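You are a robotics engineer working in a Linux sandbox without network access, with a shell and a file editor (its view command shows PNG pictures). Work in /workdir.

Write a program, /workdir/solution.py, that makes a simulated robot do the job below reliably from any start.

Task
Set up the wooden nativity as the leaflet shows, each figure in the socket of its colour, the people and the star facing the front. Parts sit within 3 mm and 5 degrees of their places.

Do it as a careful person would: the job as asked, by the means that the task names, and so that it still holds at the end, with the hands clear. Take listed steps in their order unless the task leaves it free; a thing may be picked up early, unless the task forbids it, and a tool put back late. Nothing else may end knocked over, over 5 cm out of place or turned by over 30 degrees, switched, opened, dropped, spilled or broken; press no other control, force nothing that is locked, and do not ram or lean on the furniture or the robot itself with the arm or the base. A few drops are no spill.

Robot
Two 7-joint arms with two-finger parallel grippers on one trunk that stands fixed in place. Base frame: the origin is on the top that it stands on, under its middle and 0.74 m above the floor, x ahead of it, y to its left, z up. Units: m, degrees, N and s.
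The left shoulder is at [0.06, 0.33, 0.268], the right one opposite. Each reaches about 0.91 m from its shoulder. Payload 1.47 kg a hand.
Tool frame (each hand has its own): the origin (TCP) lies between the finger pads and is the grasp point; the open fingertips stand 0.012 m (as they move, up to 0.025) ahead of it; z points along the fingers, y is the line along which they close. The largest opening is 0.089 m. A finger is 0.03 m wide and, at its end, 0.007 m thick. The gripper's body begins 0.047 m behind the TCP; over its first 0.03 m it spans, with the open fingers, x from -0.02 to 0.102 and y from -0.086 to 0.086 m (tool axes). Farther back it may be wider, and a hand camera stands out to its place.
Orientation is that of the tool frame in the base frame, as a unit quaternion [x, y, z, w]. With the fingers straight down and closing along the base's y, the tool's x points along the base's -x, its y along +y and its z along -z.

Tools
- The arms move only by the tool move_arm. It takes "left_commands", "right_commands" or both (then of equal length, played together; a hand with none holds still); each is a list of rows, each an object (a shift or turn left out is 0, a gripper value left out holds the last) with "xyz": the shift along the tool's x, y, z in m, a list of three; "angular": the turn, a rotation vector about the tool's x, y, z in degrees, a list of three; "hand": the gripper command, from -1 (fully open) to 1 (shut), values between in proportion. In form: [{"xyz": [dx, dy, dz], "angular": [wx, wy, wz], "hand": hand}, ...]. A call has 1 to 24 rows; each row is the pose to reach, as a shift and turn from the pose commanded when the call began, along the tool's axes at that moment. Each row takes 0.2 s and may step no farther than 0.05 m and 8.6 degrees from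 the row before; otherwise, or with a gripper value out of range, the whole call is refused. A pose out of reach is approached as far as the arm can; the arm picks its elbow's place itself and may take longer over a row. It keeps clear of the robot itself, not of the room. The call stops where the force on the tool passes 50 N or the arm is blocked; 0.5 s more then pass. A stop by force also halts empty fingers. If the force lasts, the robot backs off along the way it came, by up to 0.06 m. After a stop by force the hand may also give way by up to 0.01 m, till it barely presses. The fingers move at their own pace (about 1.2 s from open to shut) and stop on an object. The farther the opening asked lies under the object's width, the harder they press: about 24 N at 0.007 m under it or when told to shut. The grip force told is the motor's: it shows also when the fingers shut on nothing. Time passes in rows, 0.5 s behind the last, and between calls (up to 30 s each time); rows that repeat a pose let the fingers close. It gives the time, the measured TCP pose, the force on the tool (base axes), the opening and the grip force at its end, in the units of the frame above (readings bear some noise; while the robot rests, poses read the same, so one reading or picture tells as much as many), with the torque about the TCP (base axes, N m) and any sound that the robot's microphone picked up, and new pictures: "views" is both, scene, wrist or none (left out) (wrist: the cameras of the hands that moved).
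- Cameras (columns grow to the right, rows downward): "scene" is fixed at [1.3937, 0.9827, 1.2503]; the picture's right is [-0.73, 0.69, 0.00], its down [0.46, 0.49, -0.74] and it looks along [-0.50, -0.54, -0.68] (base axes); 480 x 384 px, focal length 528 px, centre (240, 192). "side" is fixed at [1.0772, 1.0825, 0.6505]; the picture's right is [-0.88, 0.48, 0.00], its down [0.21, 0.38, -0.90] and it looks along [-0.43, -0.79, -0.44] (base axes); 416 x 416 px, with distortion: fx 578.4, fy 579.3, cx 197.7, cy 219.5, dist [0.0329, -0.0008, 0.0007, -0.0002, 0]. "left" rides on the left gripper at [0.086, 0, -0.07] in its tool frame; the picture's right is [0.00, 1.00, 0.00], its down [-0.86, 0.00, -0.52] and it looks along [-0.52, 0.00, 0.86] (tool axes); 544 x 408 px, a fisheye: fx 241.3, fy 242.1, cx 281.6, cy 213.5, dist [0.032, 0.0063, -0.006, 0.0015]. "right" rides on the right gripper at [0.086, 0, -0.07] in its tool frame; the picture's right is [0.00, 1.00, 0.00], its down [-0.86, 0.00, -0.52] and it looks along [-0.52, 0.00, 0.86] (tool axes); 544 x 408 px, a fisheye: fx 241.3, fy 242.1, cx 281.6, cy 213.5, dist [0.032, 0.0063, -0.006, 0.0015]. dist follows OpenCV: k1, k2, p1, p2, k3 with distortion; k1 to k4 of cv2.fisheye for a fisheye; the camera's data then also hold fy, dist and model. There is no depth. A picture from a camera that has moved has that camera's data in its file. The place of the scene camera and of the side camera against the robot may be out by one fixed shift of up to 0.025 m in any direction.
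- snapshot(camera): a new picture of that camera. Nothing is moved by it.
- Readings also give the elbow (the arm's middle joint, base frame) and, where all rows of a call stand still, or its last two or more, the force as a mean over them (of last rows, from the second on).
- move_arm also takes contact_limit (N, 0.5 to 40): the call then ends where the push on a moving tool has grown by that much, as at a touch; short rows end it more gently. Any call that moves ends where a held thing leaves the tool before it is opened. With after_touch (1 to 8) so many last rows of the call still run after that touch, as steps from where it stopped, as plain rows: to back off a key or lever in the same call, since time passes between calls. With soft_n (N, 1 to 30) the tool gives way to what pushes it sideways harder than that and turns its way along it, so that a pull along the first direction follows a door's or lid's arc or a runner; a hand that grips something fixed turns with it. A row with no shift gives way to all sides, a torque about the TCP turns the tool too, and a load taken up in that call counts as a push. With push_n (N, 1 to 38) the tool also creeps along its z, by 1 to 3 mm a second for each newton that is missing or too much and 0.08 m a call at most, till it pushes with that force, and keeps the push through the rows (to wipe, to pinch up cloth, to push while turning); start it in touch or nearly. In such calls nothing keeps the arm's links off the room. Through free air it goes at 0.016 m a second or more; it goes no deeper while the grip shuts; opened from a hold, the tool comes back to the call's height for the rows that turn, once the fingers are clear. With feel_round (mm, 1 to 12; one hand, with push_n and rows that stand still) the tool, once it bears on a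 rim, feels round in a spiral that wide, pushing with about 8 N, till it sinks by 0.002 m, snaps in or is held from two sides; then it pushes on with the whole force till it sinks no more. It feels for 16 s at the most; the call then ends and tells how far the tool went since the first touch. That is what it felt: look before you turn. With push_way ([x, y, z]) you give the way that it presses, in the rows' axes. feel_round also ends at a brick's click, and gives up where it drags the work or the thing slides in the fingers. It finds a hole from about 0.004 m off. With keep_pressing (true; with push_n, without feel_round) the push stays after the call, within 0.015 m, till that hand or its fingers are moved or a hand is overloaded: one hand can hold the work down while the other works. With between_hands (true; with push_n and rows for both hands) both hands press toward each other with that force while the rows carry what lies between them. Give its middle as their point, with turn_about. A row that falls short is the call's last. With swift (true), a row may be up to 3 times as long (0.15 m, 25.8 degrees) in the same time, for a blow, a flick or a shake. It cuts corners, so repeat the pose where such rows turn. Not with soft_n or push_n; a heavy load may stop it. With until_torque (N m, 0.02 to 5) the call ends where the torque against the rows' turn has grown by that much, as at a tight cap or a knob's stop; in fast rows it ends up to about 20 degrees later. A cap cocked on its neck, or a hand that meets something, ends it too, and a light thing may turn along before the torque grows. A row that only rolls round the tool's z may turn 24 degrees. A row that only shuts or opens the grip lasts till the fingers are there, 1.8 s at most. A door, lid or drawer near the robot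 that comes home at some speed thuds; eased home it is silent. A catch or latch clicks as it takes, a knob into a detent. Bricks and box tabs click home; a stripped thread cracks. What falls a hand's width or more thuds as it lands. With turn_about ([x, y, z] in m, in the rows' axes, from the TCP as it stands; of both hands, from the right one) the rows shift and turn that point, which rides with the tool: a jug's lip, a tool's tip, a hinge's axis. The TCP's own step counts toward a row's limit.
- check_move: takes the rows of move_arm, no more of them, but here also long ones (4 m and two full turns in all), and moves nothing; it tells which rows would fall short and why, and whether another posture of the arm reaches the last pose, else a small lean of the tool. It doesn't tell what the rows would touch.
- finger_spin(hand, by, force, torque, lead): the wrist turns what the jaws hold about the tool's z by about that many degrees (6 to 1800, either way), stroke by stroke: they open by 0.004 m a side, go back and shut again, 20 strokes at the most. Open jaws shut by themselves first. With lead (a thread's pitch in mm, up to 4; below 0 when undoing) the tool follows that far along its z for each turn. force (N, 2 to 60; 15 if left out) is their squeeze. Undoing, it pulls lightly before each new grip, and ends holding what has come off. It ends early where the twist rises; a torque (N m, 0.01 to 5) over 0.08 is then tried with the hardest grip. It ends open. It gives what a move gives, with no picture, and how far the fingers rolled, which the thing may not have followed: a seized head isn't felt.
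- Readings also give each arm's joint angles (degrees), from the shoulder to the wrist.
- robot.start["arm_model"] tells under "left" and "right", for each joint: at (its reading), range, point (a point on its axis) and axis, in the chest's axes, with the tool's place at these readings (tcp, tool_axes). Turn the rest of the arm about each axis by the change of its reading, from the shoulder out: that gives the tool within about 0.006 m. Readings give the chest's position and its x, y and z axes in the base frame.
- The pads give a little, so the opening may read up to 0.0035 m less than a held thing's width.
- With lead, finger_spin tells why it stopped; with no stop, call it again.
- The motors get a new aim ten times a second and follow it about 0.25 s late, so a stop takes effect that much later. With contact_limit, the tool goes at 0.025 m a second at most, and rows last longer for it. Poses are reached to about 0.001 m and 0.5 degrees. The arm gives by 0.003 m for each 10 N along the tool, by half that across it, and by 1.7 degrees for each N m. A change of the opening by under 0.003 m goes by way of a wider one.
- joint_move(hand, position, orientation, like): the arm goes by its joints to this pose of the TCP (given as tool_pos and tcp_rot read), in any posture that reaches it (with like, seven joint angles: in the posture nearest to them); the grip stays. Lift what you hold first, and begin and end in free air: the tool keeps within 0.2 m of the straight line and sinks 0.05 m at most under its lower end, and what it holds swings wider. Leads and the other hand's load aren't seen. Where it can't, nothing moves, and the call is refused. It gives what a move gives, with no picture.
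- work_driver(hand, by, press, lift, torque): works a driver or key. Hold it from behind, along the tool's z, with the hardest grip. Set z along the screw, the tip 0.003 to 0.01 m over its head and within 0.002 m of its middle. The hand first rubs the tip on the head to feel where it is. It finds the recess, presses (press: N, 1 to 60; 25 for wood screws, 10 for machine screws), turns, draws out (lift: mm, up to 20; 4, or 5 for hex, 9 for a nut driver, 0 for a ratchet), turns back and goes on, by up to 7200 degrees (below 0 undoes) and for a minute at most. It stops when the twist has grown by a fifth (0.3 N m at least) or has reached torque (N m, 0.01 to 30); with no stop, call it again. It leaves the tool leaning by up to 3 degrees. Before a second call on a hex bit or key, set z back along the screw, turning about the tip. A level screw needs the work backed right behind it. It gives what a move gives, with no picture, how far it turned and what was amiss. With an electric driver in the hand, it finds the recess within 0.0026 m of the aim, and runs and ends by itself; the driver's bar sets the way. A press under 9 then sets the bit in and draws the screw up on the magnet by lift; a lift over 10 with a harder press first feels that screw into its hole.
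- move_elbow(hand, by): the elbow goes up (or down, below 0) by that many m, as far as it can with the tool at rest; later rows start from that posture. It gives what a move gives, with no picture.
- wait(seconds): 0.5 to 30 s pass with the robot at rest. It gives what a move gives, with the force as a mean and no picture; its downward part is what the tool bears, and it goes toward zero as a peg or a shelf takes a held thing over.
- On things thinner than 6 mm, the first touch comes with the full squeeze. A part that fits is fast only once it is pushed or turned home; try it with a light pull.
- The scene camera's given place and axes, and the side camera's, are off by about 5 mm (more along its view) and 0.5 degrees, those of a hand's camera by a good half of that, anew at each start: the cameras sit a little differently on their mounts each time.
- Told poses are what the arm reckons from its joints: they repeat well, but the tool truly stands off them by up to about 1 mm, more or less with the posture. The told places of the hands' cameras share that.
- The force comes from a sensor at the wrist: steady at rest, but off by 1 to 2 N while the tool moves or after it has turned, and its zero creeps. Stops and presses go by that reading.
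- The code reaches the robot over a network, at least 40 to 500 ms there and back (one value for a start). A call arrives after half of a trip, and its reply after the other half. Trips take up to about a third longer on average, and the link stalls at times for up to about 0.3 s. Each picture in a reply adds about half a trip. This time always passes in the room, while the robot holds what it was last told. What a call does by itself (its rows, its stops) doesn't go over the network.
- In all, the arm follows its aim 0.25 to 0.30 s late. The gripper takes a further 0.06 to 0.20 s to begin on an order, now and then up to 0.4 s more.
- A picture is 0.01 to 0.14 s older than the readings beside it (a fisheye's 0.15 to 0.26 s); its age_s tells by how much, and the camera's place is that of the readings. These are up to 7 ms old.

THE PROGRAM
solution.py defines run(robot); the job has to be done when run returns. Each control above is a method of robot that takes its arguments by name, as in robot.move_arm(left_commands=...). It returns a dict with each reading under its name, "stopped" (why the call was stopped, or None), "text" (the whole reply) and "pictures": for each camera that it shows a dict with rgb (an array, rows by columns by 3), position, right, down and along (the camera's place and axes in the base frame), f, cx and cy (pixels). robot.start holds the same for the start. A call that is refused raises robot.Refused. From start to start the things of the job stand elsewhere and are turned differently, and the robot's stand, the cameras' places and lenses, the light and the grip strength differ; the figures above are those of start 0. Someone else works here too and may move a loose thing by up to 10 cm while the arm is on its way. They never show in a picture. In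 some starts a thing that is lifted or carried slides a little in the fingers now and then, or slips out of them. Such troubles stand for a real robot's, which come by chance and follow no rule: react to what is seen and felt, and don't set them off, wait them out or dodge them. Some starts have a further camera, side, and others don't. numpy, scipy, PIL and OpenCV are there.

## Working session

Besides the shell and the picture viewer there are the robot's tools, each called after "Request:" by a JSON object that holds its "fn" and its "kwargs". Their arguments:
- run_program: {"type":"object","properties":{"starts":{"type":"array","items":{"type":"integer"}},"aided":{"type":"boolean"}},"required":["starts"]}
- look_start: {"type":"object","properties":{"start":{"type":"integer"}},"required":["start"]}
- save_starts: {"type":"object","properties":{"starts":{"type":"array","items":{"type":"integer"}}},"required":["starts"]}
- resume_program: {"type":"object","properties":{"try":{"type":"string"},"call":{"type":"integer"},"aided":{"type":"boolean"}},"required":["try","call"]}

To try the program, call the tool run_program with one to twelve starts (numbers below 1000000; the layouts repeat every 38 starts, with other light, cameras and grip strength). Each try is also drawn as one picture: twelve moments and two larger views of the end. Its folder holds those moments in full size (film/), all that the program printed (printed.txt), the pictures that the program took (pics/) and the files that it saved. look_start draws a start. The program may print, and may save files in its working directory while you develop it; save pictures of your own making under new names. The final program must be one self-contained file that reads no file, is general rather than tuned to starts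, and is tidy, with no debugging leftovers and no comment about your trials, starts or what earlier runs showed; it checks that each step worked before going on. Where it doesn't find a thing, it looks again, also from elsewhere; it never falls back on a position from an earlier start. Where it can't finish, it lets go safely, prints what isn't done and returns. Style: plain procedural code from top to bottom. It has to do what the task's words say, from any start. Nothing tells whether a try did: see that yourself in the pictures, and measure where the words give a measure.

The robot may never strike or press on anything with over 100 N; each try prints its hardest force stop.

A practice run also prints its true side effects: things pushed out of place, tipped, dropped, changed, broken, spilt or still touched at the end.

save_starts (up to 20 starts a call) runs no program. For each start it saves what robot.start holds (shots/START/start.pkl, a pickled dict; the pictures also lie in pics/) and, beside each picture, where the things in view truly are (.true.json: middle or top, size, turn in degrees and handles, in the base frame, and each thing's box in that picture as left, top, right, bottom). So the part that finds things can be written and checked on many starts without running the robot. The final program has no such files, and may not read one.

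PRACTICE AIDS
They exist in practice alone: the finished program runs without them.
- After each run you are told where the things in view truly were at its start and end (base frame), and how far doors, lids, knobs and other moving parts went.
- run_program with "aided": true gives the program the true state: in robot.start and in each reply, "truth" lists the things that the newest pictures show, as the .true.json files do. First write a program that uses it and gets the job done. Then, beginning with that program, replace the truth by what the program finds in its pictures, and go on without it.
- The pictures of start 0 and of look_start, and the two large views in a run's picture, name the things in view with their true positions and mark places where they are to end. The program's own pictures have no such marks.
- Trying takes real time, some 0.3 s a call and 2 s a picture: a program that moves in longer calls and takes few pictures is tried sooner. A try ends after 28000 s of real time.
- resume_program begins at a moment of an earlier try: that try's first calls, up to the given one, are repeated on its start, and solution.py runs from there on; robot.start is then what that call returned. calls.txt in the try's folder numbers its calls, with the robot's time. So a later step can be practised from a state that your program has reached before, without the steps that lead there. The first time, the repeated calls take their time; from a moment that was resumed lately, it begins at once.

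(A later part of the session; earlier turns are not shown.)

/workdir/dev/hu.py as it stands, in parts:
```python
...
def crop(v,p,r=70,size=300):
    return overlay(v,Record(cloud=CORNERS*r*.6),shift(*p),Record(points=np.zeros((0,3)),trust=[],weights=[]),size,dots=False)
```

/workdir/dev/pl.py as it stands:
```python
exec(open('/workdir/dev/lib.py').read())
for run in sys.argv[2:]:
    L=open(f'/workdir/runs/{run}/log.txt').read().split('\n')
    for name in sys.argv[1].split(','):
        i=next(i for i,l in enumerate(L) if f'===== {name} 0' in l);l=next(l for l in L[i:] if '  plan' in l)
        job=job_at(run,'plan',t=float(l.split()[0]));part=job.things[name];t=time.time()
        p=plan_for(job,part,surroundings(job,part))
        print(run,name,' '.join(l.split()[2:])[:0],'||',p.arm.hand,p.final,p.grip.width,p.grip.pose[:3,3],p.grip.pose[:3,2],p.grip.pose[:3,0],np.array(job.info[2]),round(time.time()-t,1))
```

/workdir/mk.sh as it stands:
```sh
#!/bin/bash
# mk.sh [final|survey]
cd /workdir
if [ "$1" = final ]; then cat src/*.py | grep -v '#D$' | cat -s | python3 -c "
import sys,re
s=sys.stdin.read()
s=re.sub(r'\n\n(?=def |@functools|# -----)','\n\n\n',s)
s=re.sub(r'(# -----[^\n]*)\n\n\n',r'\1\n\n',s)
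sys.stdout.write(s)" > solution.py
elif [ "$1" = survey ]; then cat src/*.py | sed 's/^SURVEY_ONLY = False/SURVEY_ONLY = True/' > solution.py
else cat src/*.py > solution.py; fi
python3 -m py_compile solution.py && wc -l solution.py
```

```bash
cd /workdir && cat src/10_head.py src/80_work.py
```

```text
"""Set up the wooden nativity, step by step as its leaflet shows.

Every part is found by fitting its shape to the hand cameras' pictures.  A grip is chosen that is
clear of all else both where the part is and where it goes, the part is measured again in the
fingers, eased into its place, and checked there.

Lengths are in mm and angles in degrees; poses are 4 x 4 matrices in the base frame.  A part's own
frame has its origin under the middle of its foot, z up, and its front towards -y.
"""
import functools
import itertools
from types import SimpleNamespace as Record

import cv2
import numpy as np
from scipy.ndimage import gaussian_filter
from scipy.optimize import least_squares
from scipy.spatial import cKDTree
from scipy.spatial.transform import Rotation

HANDS = ("left", "right")
SIDE = {"left": 1, "right": -1}
OTHER = {"left": "right", "right": "left"}
UP = np.array([0.0, 0.0, 1.0])
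CORNERS = np.array(list(itertools.product((-1, 1), repeat=3)))
LATTICE = np.array(list(itertools.product((-1, 0, 1), repeat=3)))
UPRIGHT = np.array([0.0, -15.0, 0.0, 110.0, 0.0, 85.0, 0.0])
STRETCHED = 38
PEOPLE = ("mother", "father", "angel", "red king", "green king", "purple king")
MARKED = ("mother", "father", "red king", "green king", "purple king", "roof", "gable")
TABLE = (150, 790, -680, 680)
BRINK = 690  # Nothing is drawn farther out than this, towards the table's edge.
SLABS = {"plinth": [(-160, 160, -95, 95, 20)], "roof": [(-98, 98, -47, 47, 6)],
         "rack": [(-130, 130, -55, 205, 8), (-127, 127, 121, 199, 18), (-55, -45, -30, 30, 28), (45, 55, -30, 30, 28)]}

# The leaflet's steps: name, kind, place on the plinth, how deep it goes in or on, what it rests on.
POSTS = ("left post", "right post")
STEPS = [
    ("manger", "manger", (0, 32, 8), 12, ()),
    ("baby", "baby", (0, 32, 32), 5, ()),
    ("mother", "mother", (-41, 40, 8), 12, ()),
    ("father", "father", (41, 40, 8), 12, ()),
    ("ox", "ox", (-121, 22, 8), 12, ()),
    ("donkey", "donkey", (121, 22, 8), 12, ()),
    ("wall", "wall", (0, 78, 8), 12, ()),
    ("left fence", "fence", (-121, 78, 8), 12, ()),
    ("right fence", "fence", (121, 78, 8), 12, ()),
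    ("left post", "post", (-72, 8, 8), 12, ()),
    ("right post", "post", (72, 8, 8), 12, ()),
    ("roof", "roof", (0, 41, 106), 18, POSTS),
    ("gable", "gable", (0, 8, 112), 12, POSTS),
    ("star", "star", (0, 8, 154), 11, ("gable",)),
    ("llama", "llama", (-118, -56, 8), 12, ()),
    ("angel", "angel", (-48, -56, 8), 12, ()),
    ("red king", "red king", (40, -56, 8), 12, ()),
    ("green king", "green king", (85, -56, 8), 12, ()),
    ("purple king", "purple king", (130, -56, 8), 12, ())]
ON_TOP = ("baby", "roof", "gable", "star")
INDOORS = ("manger", "baby", "mother", "father", "wall")
EASILY_UPSET = ("baby",) + PEOPLE + POSTS
FIND_ORDER = ("roof", "wall", "post", "fence", "gable", "mother", "purple king", "green king",
              "red king", "father", "ox", "donkey", "angel", "llama", "manger", "baby", "star")
SURVEY_ONLY = False  #D
RESUME = None  #D
ONLY = None  #D
MAX_TROUBLES = 4  #D
DROP = ()  #D
DRAG = False  #D
LOOKS_THE_SAME_AFTER = {"manger": 180, "fence": 180, "star": 180, "post": 30}
FREE_SPOTS = [(-4, -50, 20), (85, -22, 20), (-85, -24, 20), (0, -22, 20)]
TABLE_SPOTS = [(x, y, 0) for x in (140, 205, -205) for y in (-50, 50)]
PLINTH_EDGE_SPOTS = [(-130, -70, 20), (0, -70, 20), (130, -70, 20)]
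RACK_SPOTS = [(0, 0, 28), (0, -10, 28), (-102, 160, 18), (-85, 175, 18), (0, 177, 18)]


def note(job, *words):  #D
    import pickle  #D
    with open("log.txt", "a") as log, np.printoptions(precision=2, suppress=True, linewidth=200):  #D
        print(f"{job.time:6.1f}", *[round(w, 2) if isinstance(w, float) else w for w in words], file=log)  #D
    with open("states.pkl", "ab") as f:  #D
        pickle.dump(dict(time=job.time, tag=" ".join(map(str, words[:3])).strip(), poses={n: t.pose for n, t in job.things.items()}, vacated=job.vacated,  #D
                         arms={h: dict(tool=a.tool, joints=a.joints, mount=a.mount, gains=a.gains, opening=a.opening, parked=a.parked, grip=a.grip and vars(a.grip), load=a.load and a.load.name) for h, a in job.arms.items()}), f)  #D


def states_of(run):  #D
    import pickle  #D
    f, out = open(f"/workdir/runs/{run}/states.pkl", "rb"), []  #D
    while f.peek(1): out.append(pickle.load(f))  #D
    return out  #D


def restore(job, state):  #D
    for n, pose in state["poses"].items(): (job.things.get(n) or add_thing(job, n, n, 0)).pose = pose  #D
    job.vacated, job.time = state["vacated"], state["time"]  #D
    for h, a in state["arms"].items():  #D
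        vars(job.arms[h]).update({**a, "grip": a["grip"] and Record(**a["grip"]), "load": a["load"] and job.things[a["load"]]})  #D


# ---------------------------------------------------------------- poses

def shift(x=0.0, y=0.0, z=0.0):
    pose = np.eye(4)
    pose[:3, 3] = x, y, z
    return pose


def turn(x=0.0, y=0.0, z=0.0):
    """The turn with this rotation vector."""
    pose = np.eye(4)
    pose[:3, :3] = cv2.Rodrigues(np.radians([float(x), float(y), float(z)]))[0]
    return pose


def about(point, rotation):
    return shift(*point) @ turn(*rotation) @ shift(*-np.asarray(point))


def taken_to(pose, other):
    """A pose, turned as it is, at the position of another."""
    return shift(*other[:3, 3] - pose[:3, 3]) @ pose


def inverse(pose):
    return np.linalg.inv(pose)


def moved(pose, points):
    return np.asarray(points, float) @ pose[:3, :3].T + pose[:3, 3]


def unit(vectors):
    return vectors / (np.linalg.norm(vectors, axis=-1, keepdims=True) + 1e-12)


def heading(vector):
    return np.degrees(np.arctan2(vector[1], vector[0]))


def bearing(angle):
    return turn(z=angle)[:3, 0]


def tilt(pose):
    return np.degrees(np.arccos(np.clip(pose[2, 2], -1, 1)))


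def turn_between(first, second):
    """The rotation vector, in base axes, that turns the first pose into the second."""
    return Rotation.from_matrix(second[:3, :3] @ first[:3, :3].T).as_rotvec(degrees=True)


def gap(first, second, point=(0, 0, 0)):
    """How far apart two poses of one thing are: at one of its points, and in angle."""
    return (np.linalg.norm(moved(first, point) - moved(second, point)),
            np.linalg.norm(turn_between(first, second)))


def tool_pose(position, yaw, lean=0.0):
    """Fingers down and the camera on the side of yaw; a lean swings the fingers to that side."""
    return shift(*position) @ turn(z=yaw) @ turn(x=180) @ turn(y=lean)


# ---------------------------------------------------------------- handling the parts

def mind_neighbours(job, part, view):
    """Check that the loose things round a part are still where they were."""
    for other in missing_neighbours(job, part, [view]):
        found = search(job, other, [view], around(other.pose, 150))
        if found:
            other.pose = found.pose
        elif part.mishaps % 2 == 0:
            hunt(job, other)
            raise RuntimeError(f"the {other.name} next to it had to be looked for")


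def pick_up(job, part, plan):
    arm, grip = plan.arm, plan.grip
    make_way(job, arm)
    travel(job, arm, tool_path(part.pose, grip))
    set_fingers(job, arm, way_in(part.pose, grip)[0][1])
    view = look(job, arm)
    if on_plinth(job, part.pose):
        see_plinth(job, view)
    found = see_again(job, part, view)
    seen = found.sure if plan.final and not part.mishaps else found.support > 0.33
    if not seen or gap(found.pose, part.pose, part.shape.middle)[0] > 6:
        raise RuntimeError("it is no longer where it was")
    part.pose = found.pose if found.plain > 25 else taken_to(part.pose, found.pose)
    mind_neighbours(job, part, view)
    tools, openings = zip(*way_in(part.pose, grip))
    if gap(arm.tool, tools[0])[1] > 12 or crowding(part, part.pose, grip, surroundings(job, part), -1) == np.inf:
        raise RuntimeError("the way to it is no longer free")

    glide(job, arm, tools[:1])
    if glide(job, arm, tools[1:4], 5, contact_limit=5) and gap(arm.tool, tools[3])[0] > 2.5:
        raise RuntimeError("the fingers met something")
    aside, _, deeper = (inverse(tools[3]) @ arm.tool)[:3, 3]
    set_fingers(job, arm, 0)
    note(job, "  shut", arm.opening, aside, deeper, arm.force)  #D
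    glide(job, arm, tools[4:], 3.5)
    if part.kind == "roof": note(job, "  scoop", arm.opening, arm.force)  #D
    if not grip.width - 4 < arm.opening < grip.width + 4:
        set_fingers(job, arm, max(openings[0], arm.opening + 6))
        raise RuntimeError("the fingers did not get hold of it")
    taken = grip.pose @ shift(aside, 0, deeper)
    arm.load, arm.grip = part, Record(**{**vars(grip), "pose": taken, "taken": taken})
    arm.grip.in_doubt, part.has_dropped = tilt(part.pose) > 2.5, is_fallen(part.pose) and not plan.final
    if tilt(part.pose) < 2 and part.pose[2, 3] < 12 and not on_plinth(job, part.pose):
        job.vacated.append(part.pose[:3, 3])
    clear = tools[0] if is_fallen(part.pose) and not grip.length else lifted(part.pose, grip)
    if glide(job, arm, [between(arm.tool, clear, 0.3)], 7) or glide(job, arm, [clear], 15):
        raise RuntimeError("it did not come up")
    note(job, "  lifted", arm.opening, arm.force)  #D


def views_from_aside(job, arm, own_views):
    """The other hand's view, if it can get one, of what this one holds."""
    part, side = arm.load, job.arms[OTHER[arm.hand]].points[0] * (8, 1, 0)
    screens = np.concatenate([moved(pose, shape.solid) for shape, pose in in_the_way(job, part)])
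    spots = moved(part.pose, part.shape.skin.points[:40])

    def blocked(eye):
        share = hidden(eye, spots, screens).mean()
        return 20 * share if share < 0.7 else np.inf

    distance, lean = (175, -30) if own_views else (210, 0)
    if own_views:
        side = max(CORNERS * (0.7, 1, 0) @ arm.tool[:3, :3].T, key=side.dot)
    try:
        views = [look_at(job, moved(part.pose, part.shape.middle), heading(side), distance, lean, blocked=blocked)]
    except RuntimeError:
        views = []
    make_way(job, arm)
    for view in views:
        see_plinth(job, view, trust_plinth=bool(own_views))
    return views


def fit_load(job, arm, views):
    """Two fits of a held part: as it was taken, and as it may have slid and swung between the pads."""
    part, others = arm.load, in_the_way(job, arm.load)
    taken, pads = arm.tool @ inverse(arm.grip.taken), arm.grip.taken @ shift(z=15)
    if part.kind == "roof":
        pads, tight, loose = taken @ pads, (0.3, 0.3, 0.3, 0.03, 0.2, 0.03), (3, 0.7, 4, 0.2, 3, 0.2)
    else:
        pads = taken @ shift(z=pads[2, 3]) @ turn(z=heading(pads[:3, 1]) - 90)
        roll = 4 if part.kind in PEOPLE else 0.03
        tight, loose = (0.3, 0.25, 0.1, 0.03, 0.2, roll), (0.4 * len(views) ** 3, 0.25, 3, 0.03, 6, roll)
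        if arm.grip.in_doubt and len(views) > 1:
            loose = (3, 0.5, 3, 1, 6, roll + 1)
    firm = fit(part.shape, taken, views, tight, others, pads, (5, 3, 2))
    starts = [nudged(taken, pads, (0, 0, 0, 0, swing * 300 / part.shape.radius, 0)) for swing in range(-2, 3)]
    starts = [shift(z=-slide) @ start for slide in (-3, 2, 7, 12, 18) for start in starts]
    fits = [fit(part.shape, start, views, loose, others, pads, (8, 4, 2)) for start in starts + [taken]]
    for found in fits:
        found.merit = found.support - 0.012 * min(abs(turn_between(taken, found.pose) @ pads[:3, 1]), 12)
    slid = max(fits, key=lambda found: (found.merit - 0.2) * found.count)
    note(job, "  held", firm.change, firm.support, round(firm.count), "| slid", (inverse(pads) @ slid.pose @ inverse(taken) @ pads)[:3, 3], turn_between(taken, slid.pose) @ pads[:3, :3], slid.support, len(views))  #D
    for found in (firm, slid):
        twist = turn_between(taken, found.pose) @ taken[:3, 2]
        if part.kind in PEOPLE and abs(twist) < 6:
            found.pose = found.pose @ turn(z=-twist)
    if firm.support < 0.35:
        firm.pose = taken
    return firm, slid


def has_hold(arm):
    return arm.opening > arm.grip.width - 4


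def see_load(job, arm, thorough=False):
    """Measure the plinth, and how the held part sits in the fingers; in doubt, also from aside."""
    part, grip, views = arm.load, arm.grip, []
    if part.kind != "roof":
        views.append(look(job, arm))
        see_plinth(job, views[0])
        firm, slid = fit_load(job, arm, views)
        grip.pose = inverse(firm.pose) @ arm.tool
        thorough |= slid.support > firm.support + 0.15 and sum(gap(slid.pose, firm.pose)) > 2.5
    if has_hold(arm) and (thorough or grip.in_doubt or not views):
        firm, slid = fit_load(job, arm, views + views_from_aside(job, arm, views))
        has_slid = slid.support > 0.36 and slid.merit > firm.support + (0.03 if views else -0.03)
        grip.pose = grip.taken = inverse((slid if has_slid else firm).pose) @ arm.tool
        grip.in_doubt = False
    if not has_hold(arm):
        raise RuntimeError("it has slipped out")
    part.pose = arm.tool @ inverse(grip.pose)


def put_down(job, part, plan):
    arm, depth = plan.arm, part.depth * plan.final

    def goal():
        return places(job, part)[plan.number] if plan.final else plan.goal

    def over(above):
        return shift(z=above) @ way_in(goal(), arm.grip)[-1][0]

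    def height():
        return part.pose[2, 3] - goal()[2, 3]

    def line_up(above, thorough=False):
        if plan.final or part.kind != "roof":
            see_load(job, arm, thorough)
        distance, angle = gap(arm.tool, over(above))
        if angle > 4 and crowding(part, goal(), arm.grip, surroundings(job, part), -1) == np.inf:
            raise RuntimeError("it has turned too far in the fingers")
        return distance + angle

    for _ in range(3):
        travel(job, arm, tool_path(goal(), arm.grip)[::-1])
        if line_up(lift_of(arm.grip)) < 20:
            break
    if glide(job, arm, [over(lift_of(arm.grip)), over(depth + 8)], 5, contact_limit=5) and height() > depth + 20:
        raise RuntimeError("it met something")
    part.in_doubt = False
    for attempt, (along, across) in enumerate(((0, 0), (0, 0), (3.2, 0), (-3.2, 0), (0, 2.5), (0, -2.5))):
        if attempt < 2 and line_up(depth + 8, thorough=attempt > 0) > 6:
            glide(job, arm, [shift(z=10) @ arm.tool, over(depth + 15)], 3, contact_limit=5)
        aim = shift(*along * np.cross(arm.tool[:3, 1], UP) + across * arm.tool[:3, 1])
        if part.kind == "roof":
            aim = about(arm.tool[:3, 3], UP * along / 3) @ shift(*across * part.pose[:3, 0])
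        glide(job, arm, [aim @ over(depth + 3), aim @ over(-0.3)], 1.5, contact_limit=4)
        note(job, "  insert", attempt, (inverse(goal()) @ part.pose)[:3, 3], turn_between(goal(), part.pose), arm.force)  #D
        if height() < 1.5 or not plan.final:
            break
        rim = max(height(), depth - 1)
        for step, radius in enumerate((1.2, 2.2, 0, 1.5)):
            if height() > 1.5 and (step < 2 or height() < rim - 2):
                press_down(job, arm, radius)
                note(job, "  wiggled" if radius else "  pushed", (inverse(goal()) @ part.pose)[:3, 3], turn_between(goal(), part.pose), arm.force)  #D
        if height() < min(5, depth / 2.4):
            part.in_doubt = abs(height()) > 1.5
            glide(job, arm, [shift(z=1.5) @ arm.tool])
            break
        glide(job, arm, [shift(z=max(depth + 8 - height(), 5)) @ arm.tool], 5)
    else:
        raise RuntimeError("it does not go in")
    let_go(job, arm, goal())


def let_go(job, arm, pose):
    """Leave a part in this pose: the way into its grip, backwards."""
    part = arm.load
    tools, openings = zip(*way_in(pose, arm.grip))
    tools = arm.tool @ inverse(tools[-1]) @ tools[::-1]
    glide(job, arm, tools[1:-3], 3.5)
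    arm.load, part.pose, part.held_width = None, pose, arm.grip.width
    set_fingers(job, arm, openings[0])
    glide(job, arm, tools[-3:], 11)


def set_aside(job, arm):
    """Put a held part down in a free spot, or failing that on whatever is under it."""
    part, room = arm.load, surroundings(job, arm.load)
    stands = free_stands(job, part) + free_stands(job, part, lying=True)
    for pose in sorted(stands, key=lambda pose: sum(gap(pose, part.pose)) + 10 * tilt(pose)):
        if (has_hold(arm) and crowding(part, pose, arm.grip, room) < np.inf
                and best_posture(arm, tool_path(pose, arm.grip), room) is not None):
            try:
                return put_down(job, part, Record(arm=arm, goal=pose, final=False))
            except (RuntimeError, job.robot.Refused):
                break
    if arm.opening > 1:
        glide(job, arm, [shift(z=-arm.tool[2, 3]) @ arm.tool], 3, contact_limit=3)
        let_go(job, arm, part.pose)


def draw_clear(job, part):
    """Draw a fallen part that can't be gripped where it lies a little way off, with a light push on its top."""
    arm, (above, start, end, away) = plan_to_draw_clear(job, part)
    note(job, "  draw", arm.hand, start[:3, 3], end[:3, 3] - start[:3, 3], start[:3, 2])  #D
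    make_way(job, arm)
    set_fingers(job, arm, 0)
    travel(job, arm, [above, start, end, away])
    if glide(job, arm, [shift(z=-12) @ start], 3, contact_limit=3) and gap(arm.tool, start)[0] < 13:
        rows = [row_to(arm, shift(*share * (end - start)[:3, 3]) @ arm.tool) for share in np.r_[0, 0, 0:1:12j]]
        take_readings(job, job.robot.move_arm(**{arm.hand + "_commands": rows}, push_n=3, soft_n=6,
                                              push_way=(-arm.tool[2, :3]).tolist()))
    note(job, "  drawn", arm.tool[:3, 3] - start[:3, 3], arm.force)  #D
    glide(job, arm, [shift(z=above[2, 3] - arm.tool[2, 3]) @ arm.tool], 11)


def back_off(job):
    """After a mishap: get the hands clear, with nothing in them."""
    for arm in job.arms.values():
        if arm.load:
            set_fingers(job, arm, 0)
        if arm.tool[2, 3] < 120:
            glide(job, arm, [shift(z=130 - arm.tool[2, 3]) @ arm.tool], 11)
        if arm.load and arm.opening > 1:
            set_aside(job, arm)
        if arm.load:
            arm.load.pose[2, 3], arm.load.has_dropped, job.had_a_fall = 8, True, True
            arm.load = None


def is_in_place(job, part):
    """The star is too small for a picture to tell its turn closely; the pads on its flat sides have to set that."""
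    distance, angle = off_its_place(job, part)
    note(job, "  off", part.name, distance, angle)  #D
    if part.kind == "star":
        return distance < 3 and tilt(part.pose) < 3 and angle < (8 if part.held_width < 6 else 1.5)
    return distance < 3 and tilt(part.pose) < 3 and angle < 3.8


def set_up(job, part, look_first=False):
    """Bring a part to its place and see that it is there; tell whether that worked."""
    in_a_row, troubled = 0, True
    for attempt in range(14):
        try:
            note(job, "=====", part.name, attempt)  #D
            if troubled:
                back_off(job)
            if job.plinth_in_doubt:
                find_plinth_again(job)
            if attempt or look_first or part.kind in MARKED or part.pose is None or tilt(part.pose) > 1:
                locate(job, part)
            if is_in_place(job, part):
                return True
            if part.name in DROP and attempt == 1 and is_fallen(part.pose) and DRAG: draw_clear(job, part); continue  #D
            plan = plan_for(job, part, surroundings(job, part)) or plan_to_make_room(job, part)
            if is_fallen(part.pose) and (not plan or in_a_row == 3):
                draw_clear(job, part)
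                raise RuntimeError("it had to be drawn clear")
            if not plan:
                raise RuntimeError("there is no grip for it")
            note(job, "  plan", plan.arm.hand, "final" if plan.final else "VIA%.0f" % tilt(plan.goal) + (":" + plan.part.name.replace(" ", "_")) * (plan.part is not part), plan.grip.width, plan.grip.pose[:3, 3], plan.grip.pose[:3, 2], plan.grip.pose[:3, 0], job.info[0], job.info[1], np.array(job.info[2]))  #D
            if plan.part is not part:
                locate(job, plan.part)
            pick_up(job, plan.part, plan)
            if part.name in DROP and not part.mishaps: drop(job, part, plan)  #D
            put_down(job, plan.part, plan)
            plan.part.stands_tried.append(plan.goal)
            in_a_row, troubled = 0, False
        except Exception as trouble:
            note(job, "  TROUBLE", part.name, trouble)  #D
            if not isinstance(trouble, (RuntimeError, job.robot.Refused)): import traceback; print(traceback.format_exc())  #D
            print(f"{part.name}: {trouble}")
            part.mishaps, in_a_row, troubled = part.mishaps + 1, in_a_row + 1, True
            if in_a_row > 5:
                break
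            if part.mishaps > MAX_TROUBLES: return False  #D
    return False


def drop(job, part, plan):  #D
    arm, random = plan.arm, np.random.default_rng(int(job.time * 10))  #D
    mode, lean = random.random(), random.uniform(0, 25)  #D
    if mode < 0.35:  #D
        glide(job, arm, [shift(z=-random.uniform(0, 0.6) * lift_of(arm.grip)) @ arm.tool]); lean = random.uniform(0, 4)  #D
    else:  #D
        stops = [arm.joints] + find_route(job, arm, tool_path(plan.goal, arm.grip)[::-1])  #D
        at = min(random.uniform(0.1, 1.25), 0.999) * (len(stops) - 1)  #D
        for stop in stops[1:int(at) + 1] + [stops[int(at)] + at % 1 * (stops[int(at) + 1] - stops[int(at)])]:  #D
            if abs(stop - arm.joints).max() > 1: swing_to(job, arm, stop)  #D
    glide(job, arm, [about(moved(part.pose, part.shape.middle), bearing(random.uniform(0, 360)) * lean * min(1, 35 / part.shape.radius)) @ arm.tool])  #D
    note(job, "  DROP", part.name, mode, part.pose[:3, 3])  #D
    set_fingers(job, arm, arm.opening + 12); job.robot.wait(seconds=0.5); set_fingers(job, arm, 0)  #D
    raise RuntimeError("dropped")  #D


def check_after_fall(job, undone):
    """Put right the parts that a falling one may have turned or knocked; list those for which that fails."""
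    job.had_a_fall = False
    covered = () if job.things["roof"] in undone else INDOORS + POSTS
    exposed = [part for part in job.parts if part.name in EASILY_UPSET and part.name not in covered]
    return [part for part in exposed if part not in undone and not set_up(job, part, look_first=True)]


def out_of_place(job, parts):
    """Those of some parts that two last looks at the whole show not to be in their places."""
    plinth = job.things["plinth"]
    views = []
    for side in (-25, 25):
        views.append(look_at(job, moved(plinth.pose, (0, 10, 70)), heading(-plinth.pose[:3, 1]) + side, 260, -30))
        see_plinth(job, views[-1], trust_plinth=len(views) > 1)
    fits = [fit(part.shape, part.pose, views, (0.3, 0.3, 0.3, 0, 0, 0.3), in_the_way(job, part)) for part in parts]
    note(job, "last look", *[f"{p.name[:8]} {f.support:.2f}/{f.count:.0f}" for p, f in zip(parts, fits)])  #D
    return [part for part, found in zip(parts, fits) if found.count > 60 and found.support < 0.37]


def run(robot):
    import pickle; first = pickle.load(open(f"/workdir/runs/{RESUME[0]}/first.pkl", "rb")) if RESUME else {k: v for k, v in robot.start.items() if k != "pictures"}  #D
    pickle.dump(first, open("first.pkl", "wb")); globals()["make_arm"] = functools.partial(lambda f, start, hand: f(first, hand), make_arm)  #D
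    job = Record(robot=robot, arms={hand: make_arm(robot.start, hand) for hand in HANDS}, things={},
                 parts=[], vacated=[], plinth_in_doubt=False, had_a_fall=False, shapes=all_shapes(),
                 random=np.random.default_rng(0))
    take_readings(job, robot.start)
    for name, kind, place, depth, under in STEPS:
        part = add_thing(job, name, kind, 28 if kind == "roof" else 8)
        part.place, part.depth, part.under = place, depth, under
        part.mishaps, part.held_width, part.stands_tried = 0, 0, []
        part.in_doubt = part.has_dropped = False
        job.parts.append(part)
    if RESUME: restore(job, states_of(RESUME[0])[RESUME[1]]); take_readings(job, robot.start)  #D
    if RESUME: globals()["survey"] = lambda job: None  #D
    undone = list(job.parts)
    try:
        survey(job)
        pickle.dump(({n: t.pose for n, t in job.things.items()}, {h: a.mount for h, a in job.arms.items()}), open("survey.pkl", "wb"))  #D
        if SURVEY_ONLY: return  #D
        for again in (False, True):
            for part in list(undone):
                if ONLY and part.name not in ONLY: undone.remove(part); continue  #D
                has_to_wait = part.name in ON_TOP and part is not undone[0]
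                if not has_to_wait and set_up(job, part, again):
                    undone.remove(part)
                if job.had_a_fall:
                    undone += check_after_fall(job, undone)
            undone += out_of_place(job, [part for part in job.parts if part not in undone and part.name not in INDOORS])
            undone.sort(key=job.parts.index)
            if ONLY or DROP: break  #D
    except (RuntimeError, robot.Refused) as trouble:
        print("Stopped:", trouble)
    try:
        back_off(job)
        for arm in job.arms.values():
            make_way(job, arm)
    except (RuntimeError, robot.Refused) as trouble:
        print("The hands could not be taken aside:", trouble)
    print("Not done: " + ", ".join(part.name for part in undone) if undone else "The nativity is set up.")
```

```bash
cd /workdir && (time python3 dev/pl.py "mother,left fence,roof" 028_start187 2>&1 | tail -20); ./mk.sh final; awk 'length>120' solution.py | wc -l; grep -n "note(\|pickle\|open(\|#D\|DROP\|RESUME\|ONLY" solution.py; python3 -m pyflakes solution.py 2>&1 | head; cp -r src dev/src_035; cp solution.py dev/solution_035.py
```

```text
028_start187 mother  || left True 24.2 [-0.   -0.   42.91] [ 0.  0. -1.] [-0.92  0.38  0.  ] [1.26 0.31] 0.5
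028_start187 left fence  || right True 8 [-0.   -0.   60.78] [ 0.  0. -1.] [-1.  0.  0.] [0. 0.] 0.1
028_start187 roof  || right True 6 [-110.08  -13.98    3.  ] [ 0.97 -0.26  0.  ] [-0.26 -0.97  0.  ] [0.   2.36] 2.7
2207 solution.py
0
python3.13: No module named pyflakes
real	0m4.080s
user	0m3.994s
sys	0m0.078s
```

Request:
{"fn": "run_program", "kwargs": {"starts": [386,387,388,389,390,391]}}

```text
start 386: the program ran to its end; ended at 1194 s after 687 calls; force stops 0; side effects: none; picture: runs/035_start386/film.png
truly, at the start (base frame, m): nativity plinth middle [0.513, -0.035, 0.01], turned 90.0 degrees; painted back wall middle [0.446, -0.368, 0.057], turned 95.0 degrees; little fence middle [0.5, -0.413, 0.036], turned 95.0 degrees; stable post middle [0.48, -0.475, 0.066], turned 95.0 degrees; little fence middle [0.492, -0.314, 0.036], turned 95.0 degrees; stable post middle [0.461, -0.256, 0.066], turned 95.0 degrees; straw roof middle [0.633, -0.352, 0.031], turned 95.0 degrees; flowered gable middle [0.373, -0.382, 0.027], turned 113.0 degrees; gilt star middle [0.538, -0.26, 0.03], turned 95.0 degrees; mother figure middle [0.513, 0.27, 0.042], turned 90.0 degrees; father figure middle [0.453, 0.345, 0.042], turned 90.0 degrees; angel figure middle [0.452, 0.195, 0.042], turned 90.0 degrees; red king figure middle [0.513, 0.345, 0.042], turned 90.0 degrees; green king figure middle [0.453, 0.27, 0.042], turned 90.0 degrees; purple king figure middle [0.513, 0.195, 0.042], turned 90.0 degrees; llama figure middle [0.573, 0.347, 0.044], turned 90.0 degrees
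truly, at the end (base frame, m): nativity plinth middle [0.515, -0.035, 0.01], turned 90.0 degrees; painted back wall middle [0.437, -0.035, 0.057], turned 90.0 degrees; little fence middle [0.437, -0.156, 0.036], turned 90.0 degrees; stable post middle [0.507, 0.037, 0.066], turned 92.0 degrees; little fence middle [0.436, 0.086, 0.036], turned 90.0 degrees; stable post middle [0.507, -0.107, 0.066], turned 105.0 degrees; straw roof middle [0.475, -0.035, 0.109], turned 90.0 degrees; flowered gable middle [0.507, -0.035, 0.139], turned 90.0 degrees; gilt star middle [0.507, -0.035, 0.176], turned 90.0 degrees; mother figure middle [0.475, -0.077, 0.042], turned 91.0 degrees; father figure middle [0.475, 0.006, 0.042], turned 91.0 degrees; angel figure middle [0.571, -0.082, 0.042], turned 94.0 degrees; red king figure middle [0.571, 0.005, 0.042], turned 91.0 degrees; green king figure middle [0.571, 0.05, 0.042], turned 91.0 degrees; purple king figure middle [0.57, 0.096, 0.042], turned 90.0 degrees; llama figure middle [0.572, -0.152, 0.044], turned 90.0 degrees
The nativity is set up.

start 387: the program ran to its end; ended at 1038 s after 665 calls; force stops 0; side effects: none; picture: runs/035_start387/film.png
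truly, at the start (base frame, m): nativity plinth middle [0.513, -0.035, 0.01], turned 90.0 degrees; painted back wall middle [0.441, -0.36, 0.057], turned 93.0 degrees; little fence middle [0.494, -0.407, 0.036], turned 93.0 degrees; stable post middle [0.471, -0.468, 0.066], turned 93.0 degrees; little fence middle [0.488, -0.307, 0.036], turned 93.0 degrees; stable post middle [0.459, -0.249, 0.066], turned 93.0 degrees; straw roof middle [0.628, -0.35, 0.031], turned 93.0 degrees; flowered gable middle [0.536, -0.427, 0.035], turned -85.0 degrees; gilt star middle [0.519, -0.262, 0.03], turned 177.0 degrees; mother figure middle [0.513, 0.27, 0.042], turned 90.0 degrees; father figure middle [0.453, 0.345, 0.042], turned 90.0 degrees; angel figure middle [0.452, 0.195, 0.042], turned 90.0 degrees; red king figure middle [0.513, 0.345, 0.042], turned 90.0 degrees; green king figure middle [0.453, 0.27, 0.042], turned 90.0 degrees; purple king figure middle [0.513, 0.195, 0.042], turned 90.0 degrees; llama figure middle [0.573, 0.347, 0.044], turned 90.0 degrees
truly, at the end (base frame, m): nativity plinth middle [0.513, -0.035, 0.01], turned 90.0 degrees; painted back wall middle [0.435, -0.035, 0.057], turned 90.0 degrees; little fence middle [0.434, 0.086, 0.036], turned 90.0 degrees; stable post middle [0.505, -0.106, 0.066], turned 105.0 degrees; little fence middle [0.435, -0.156, 0.036], turned 90.0 degrees; stable post middle [0.505, 0.037, 0.066], turned 79.0 degrees; straw roof middle [0.473, -0.034, 0.109], turned 90.0 degrees; flowered gable middle [0.506, -0.034, 0.139], turned 90.0 degrees; gilt star middle [0.507, -0.034, 0.176], turned -90.0 degrees; mother figure middle [0.473, -0.076, 0.042], turned 90.0 degrees; father figure middle [0.473,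 0.006, 0.042], turned 90.0 degrees; angel figure middle [0.569, -0.083, 0.042], turned 91.0 degrees; red king figure middle [0.569, 0.005, 0.042], turned 91.0 degrees; green king figure middle [0.568, 0.051, 0.042], turned 90.0 degrees; purple king figure middle [0.569, 0.095, 0.042], turned 91.0 degrees; llama figure middle [0.569, -0.152, 0.044], turned 90.0 degrees
The nativity is set up.

start 388: the program ran to its end; ended at 1227 s after 755 calls; force stops 0; side effects: none; picture: runs/035_start388/film.png
truly, at the start (base frame, m): nativity plinth middle [0.54, -0.075, 0.01], turned -168.0 degrees; painted back wall middle [0.425, -0.35, 0.057], turned 87.0 degrees; little fence middle [0.472, -0.403, 0.036], turned 87.0 degrees; stable post middle [0.443, -0.461, 0.066], turned 87.0 degrees; little fence middle [0.478, -0.303, 0.036], turned 87.0 degrees; stable post middle [0.455, -0.242, 0.066], turned 87.0 degrees; straw roof middle [0.612, -0.361, 0.031], turned 87.0 degrees; flowered gable middle [0.33, -0.552, 0.027], turned 8.0 degrees; gilt star middle [0.53, -0.256, 0.03], turned 87.0 degrees; mother figure middle [0.513, 0.27, 0.042], turned 90.0 degrees; father figure middle [0.453, 0.345, 0.042], turned 90.0 degrees; angel figure middle [0.452, 0.195, 0.042], turned 90.0 degrees; red king figure middle [0.518, 0.354, 0.042], turned -160.0 degrees; green king figure middle [0.453, 0.27, 0.042], turned 90.0 degrees; purple king figure middle [0.513, 0.195, 0.042], turned 90.0 degrees; llama figure middle [0.573, 0.347, 0.044], turned 90.0 degrees
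truly, at the end (base frame, m): nativity plinth middle [0.54, -0.075, 0.01], turned -168.0 degrees; painted back wall middle [0.147, -0.286, 0.004], turned 83.0 degrees; little fence middle [0.438, -0.177, 0.036], turned -168.0 degrees; stable post middle [0.472, -0.098, 0.066], turned 74.0 degrees; little fence middle [0.675, -0.126, 0.036], turned 12.0 degrees; stable post middle [0.612, -0.069, 0.066], turned 100.0 degrees; straw roof middle [0.612, -0.361, 0.031], turned 87.0 degrees; flowered gable middle [0.33, -0.552, 0.027], turned 8.0 degrees; gilt star middle [0.531, -0.256, 0.03], turned 87.0 degrees; mother figure middle [0.589, -0.106, 0.042], turned -168.0 degrees; father figure middle [0.509, -0.123, 0.042], turned -168.0 degrees; angel figure middle [0.576, -0.012, 0.042], turned -169.0 degrees; red king figure middle [0.49, -0.029, 0.042], turned -168.0 degrees; green king figure middle [0.446, -0.038, 0.042], turned -168.0 degrees; purple king figure middle [0.401, -0.047, 0.042], turned -168.0 degrees; llama figure middle [0.642, 0.004, 0.044], turned -168.0 degrees
wall: stopped (right hand): the held thing left the tool; the commanded pose is now the measured one
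wall: it had to be drawn clear
wall: it had to be drawn clear
wall: it had to be drawn clear
wall: it had to be drawn clear
wall: it had to be drawn clear
right fence: the wall next to it had to be looked for
wall: it found no way there; nothing moved
wall: it had to be drawn clear
wall: it had to be drawn clear
wall: it had to be drawn clear
wall: it had to be drawn clear
wall: it found no way there; nothing moved
Not done: wall, roof, gable, star

start 389: the program ran to its end; ended at 998 s after 645 calls; force stops 0; side effects: none; picture: runs/035_start389/film.png
truly, at the start (base frame, m): nativity plinth middle [0.513, -0.035, 0.01], turned 90.0 degrees; painted back wall middle [0.424, -0.341, 0.057], turned 87.0 degrees; little fence middle [0.472, -0.394, 0.036], turned 87.0 degrees; stable post middle [0.443, -0.453, 0.066], turned 87.0 degrees; little fence middle [0.477, -0.294, 0.036], turned 87.0 degrees; stable post middle [0.454, -0.233, 0.066], turned 87.0 degrees; straw roof middle [0.611, -0.351, 0.031], turned 87.0 degrees; flowered gable middle [0.523, -0.377, 0.035], turned 87.0 degrees; gilt star middle [0.529, -0.247, 0.03], turned 87.0 degrees; mother figure middle [0.513, 0.27, 0.042], turned 90.0 degrees; father figure middle [0.453, 0.345, 0.042], turned 90.0 degrees; angel figure middle [0.452, 0.195, 0.042], turned 90.0 degrees; red king figure middle [0.508, 0.36, 0.042], turned -49.0 degrees; green king figure middle [0.453, 0.27, 0.042], turned 90.0 degrees; purple king figure middle [0.513, 0.195, 0.042], turned 90.0 degrees; llama figure middle [0.573, 0.347, 0.044], turned 90.0 degrees
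truly, at the end (base frame, m): nativity plinth middle [0.513, -0.035, 0.01], turned 90.0 degrees; painted back wall middle [0.435, -0.034, 0.057], turned 90.0 degrees; little fence middle [0.436, 0.087, 0.036], turned 90.0 degrees; stable post middle [0.506, 0.037, 0.066], turned 77.0 degrees; little fence middle [0.436, -0.155, 0.036], turned 90.0 degrees; stable post middle [0.505, -0.107, 0.066], turned 91.0 degrees; straw roof middle [0.473, -0.034, 0.109], turned 90.0 degrees; flowered gable middle [0.506, -0.035, 0.139], turned 90.0 degrees; gilt star middle [0.506, -0.035, 0.176], turned 90.0 degrees; mother figure middle [0.473, -0.076, 0.042], turned 90.0 degrees; father figure middle [0.474, 0.007, 0.042], turned 90.0 degrees; angel figure middle [0.569, -0.082, 0.042], turned 91.0 degrees; red king figure middle [0.57, 0.005, 0.042], turned 90.0 degrees; green king figure middle [0.57, 0.05, 0.042], turned 90.0 degrees; purple king figure middle [0.569, 0.095, 0.042], turned 90.0 degrees; llama figure middle [0.569, -0.152, 0.044], turned 90.0 degrees
manger: it is no longer where it was
The nativity is set up.

start 390: the program ran to its end; ended at 1192 s after 733 calls; force stops 0; side effects: none; picture: runs/035_start390/film.png
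truly, at the start (base frame, m): nativity plinth middle [0.572, -0.018, 0.01], turned 180.0 degrees; painted back wall middle [0.431, -0.255, 0.057], turned 90.0 degrees; little fence middle [0.481, -0.305, 0.036], turned 90.0 degrees; stable post middle [0.455, -0.365, 0.066], turned 90.0 degrees; little fence middle [0.481, -0.205, 0.036], turned 90.0 degrees; stable post middle [0.455, -0.145, 0.066], turned 90.0 degrees; straw roof middle [0.618, -0.255, 0.031], turned 90.0 degrees; flowered gable middle [0.419, -0.478, 0.027], turned 43.0 degrees; gilt star middle [0.531, -0.155, 0.03], turned 90.0 degrees; mother figure middle [0.513, 0.37, 0.042], turned 90.0 degrees; father figure middle [0.453, 0.445, 0.042], turned 90.0 degrees; angel figure middle [0.452, 0.295, 0.042], turned 90.0 degrees; red king figure middle [0.513, 0.445, 0.042], turned 90.0 degrees; green king figure middle [0.453, 0.37, 0.042], turned 90.0 degrees; purple king figure middle [0.513, 0.295, 0.042], turned 90.0 degrees; llama figure middle [0.573, 0.447, 0.044], turned 90.0 degrees
truly, at the end (base frame, m): nativity plinth middle [0.573, -0.018, 0.01], turned -180.0 degrees; painted back wall middle [0.573, -0.096, 0.057], turned -180.0 degrees; little fence middle [0.694, -0.096, 0.036], turned 0.0 degrees; stable post middle [0.645, -0.026, 0.066], turned 97.0 degrees; little fence middle [0.451, -0.096, 0.036], turned 0.0 degrees; stable post middle [0.501, -0.026, 0.066], turned 86.0 degrees; straw roof middle [0.574, -0.058, 0.109], turned 180.0 degrees; flowered gable middle [0.574, -0.026, 0.139], turned -180.0 degrees; gilt star middle [0.574, -0.026, 0.176], turned 180.0 degrees; mother figure middle [0.614, -0.059, 0.042], turned -180.0 degrees; father figure middle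 [0.532, -0.059, 0.042], turned 180.0 degrees; angel figure middle [0.62, 0.037, 0.042], turned -179.0 degrees; red king figure middle [0.533, 0.038, 0.042], turned 179.0 degrees; green king figure middle [0.487, 0.038, 0.042], turned -180.0 degrees; purple king figure middle [0.442, 0.038, 0.042], turned -179.0 degrees; llama figure middle [0.689, 0.038, 0.044], turned -180.0 degrees
right fence: no way is free
The nativity is set up.

start 391: the program ran to its end; ended at 1065 s after 669 calls; force stops 0; side effects: none; picture: runs/035_start391/film.png
truly, at the start (base frame, m): nativity plinth middle [0.513, -0.035, 0.01], turned 90.0 degrees; painted back wall middle [0.452, -0.358, 0.057], turned 93.0 degrees; little fence middle [0.505, -0.405, 0.036], turned 93.0 degrees; stable post middle [0.482, -0.467, 0.066], turned 93.0 degrees; little fence middle [0.499, -0.305, 0.036], turned 93.0 degrees; stable post middle [0.47, -0.247, 0.066], turned 93.0 degrees; straw roof middle [0.639, -0.348, 0.031], turned 93.0 degrees; flowered gable middle [0.677, -0.058, 0.027], turned -103.0 degrees; gilt star middle [0.547, -0.253, 0.03], turned 93.0 degrees; mother figure middle [0.513, 0.27, 0.042], turned 90.0 degrees; father figure middle [0.453, 0.345, 0.042], turned 90.0 degrees; angel figure middle [0.452, 0.195, 0.042], turned 90.0 degrees; red king figure middle [0.53, 0.33, 0.042], turned -142.0 degrees; green king figure middle [0.453, 0.27, 0.042], turned 90.0 degrees; purple king figure middle [0.513, 0.195, 0.042], turned 90.0 degrees; llama figure middle [0.573, 0.347, 0.044], turned 90.0 degrees
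truly, at the end (base frame, m): nativity plinth middle [0.513, -0.035, 0.01], turned 90.0 degrees; painted back wall middle [0.435, -0.035, 0.057], turned 90.0 degrees; little fence middle [0.435, -0.156, 0.036], turned 90.0 degrees; stable post middle [0.505, -0.107, 0.066], turned 101.0 degrees; little fence middle [0.436, 0.086, 0.036], turned 90.0 degrees; stable post middle [0.505, 0.037, 0.066], turned 94.0 degrees; straw roof middle [0.473, -0.035, 0.109], turned 90.0 degrees; flowered gable middle [0.505, -0.034, 0.139], turned 90.0 degrees; gilt star middle [0.505, -0.034, 0.176], turned 90.0 degrees; mother figure middle [0.473, -0.077, 0.042], turned 90.0 degrees; father figure middle [0.474, 0.006, 0.042], turned 90.0 degrees; angel figure middle [0.569, -0.083, 0.042], turned 91.0 degrees; red king figure middle [0.57, 0.005, 0.042], turned 90.0 degrees; green king figure middle [0.57, 0.05, 0.042], turned 90.0 degrees; purple king figure middle [0.57, 0.095, 0.042], turned 90.0 degrees; llama figure middle [0.57, -0.152, 0.044], turned 90.0 degrees
The nativity is set up.
```

View /workdir/runs/035_start388/film.png

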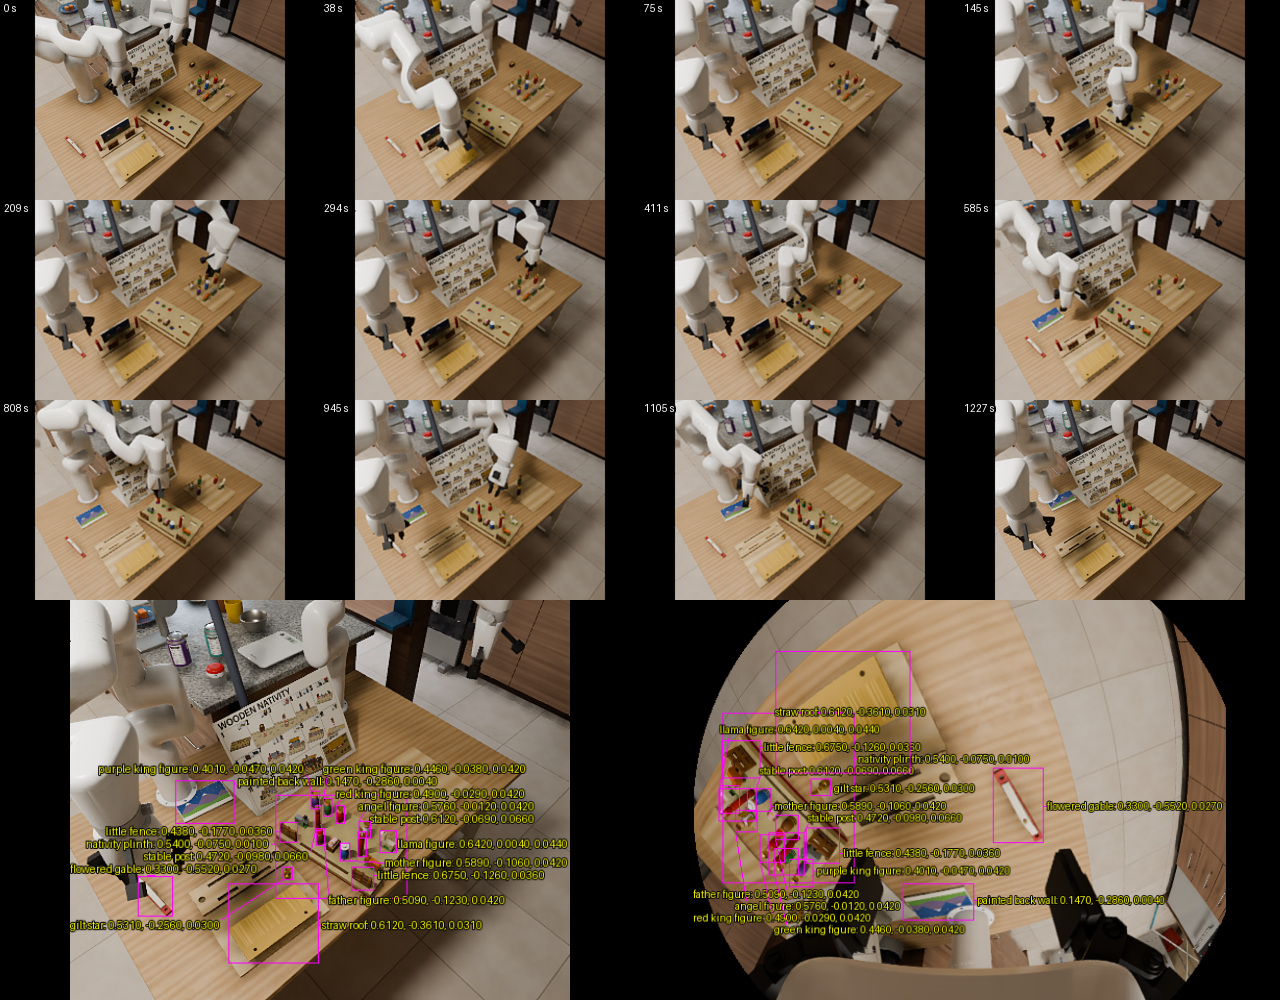

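```bash
cd /workdir/runs/035_start388; ls; ls pics | wc -l; grep -n "left the tool" calls.txt | head; head -5 calls.txt; wc -l calls.txt
```

```text
calls.txt
film
film.png
pics
printed.txt
solution.py
288
1 3.8 s joint_move
2 4.8 s wait
3 4.9 s snapshot
4 6.4 s joint_move
5 7.5 s wait
750 calls.txt
```

```bash
cd /workdir; ls runs/035_start386/film; python3 - <<'E'
from PIL import Image
ims=[Image.open(f'runs/035_start{s}/film.png').crop((640,600,1280,1000)) for s in (386,387,389,390,391)]
print(ims[0].size)
E
ls runs/035_start386/pics | tail -4; grep -h "left the tool\|slipped out" runs/0*/printed.txt | cut -d: -f1 | sort | uniq -c | sort -rn
```

```text
00_0s.png
01_42s.png
02_77s.png
03_149s.png
04_221s.png
05_314s.png
06_388s.png
07_538s.png
08_739s.png
09_910s.png
10_1065s.png
11_1194s.png
(640, 400)
737_right.json
737_right.png
741_left.json
741_left.png
      7 father
      7 baby
      6 red king
      5 llama
      5 left fence
      5 green king
      4 wall
      4 right post
      4 purple king
      4 ox
      4 mother
      4 manger
      3 star
      3 right fence
      3 donkey
      3 angel
      2 left post
      1 STOP stopped in row 3 (right hand)
```

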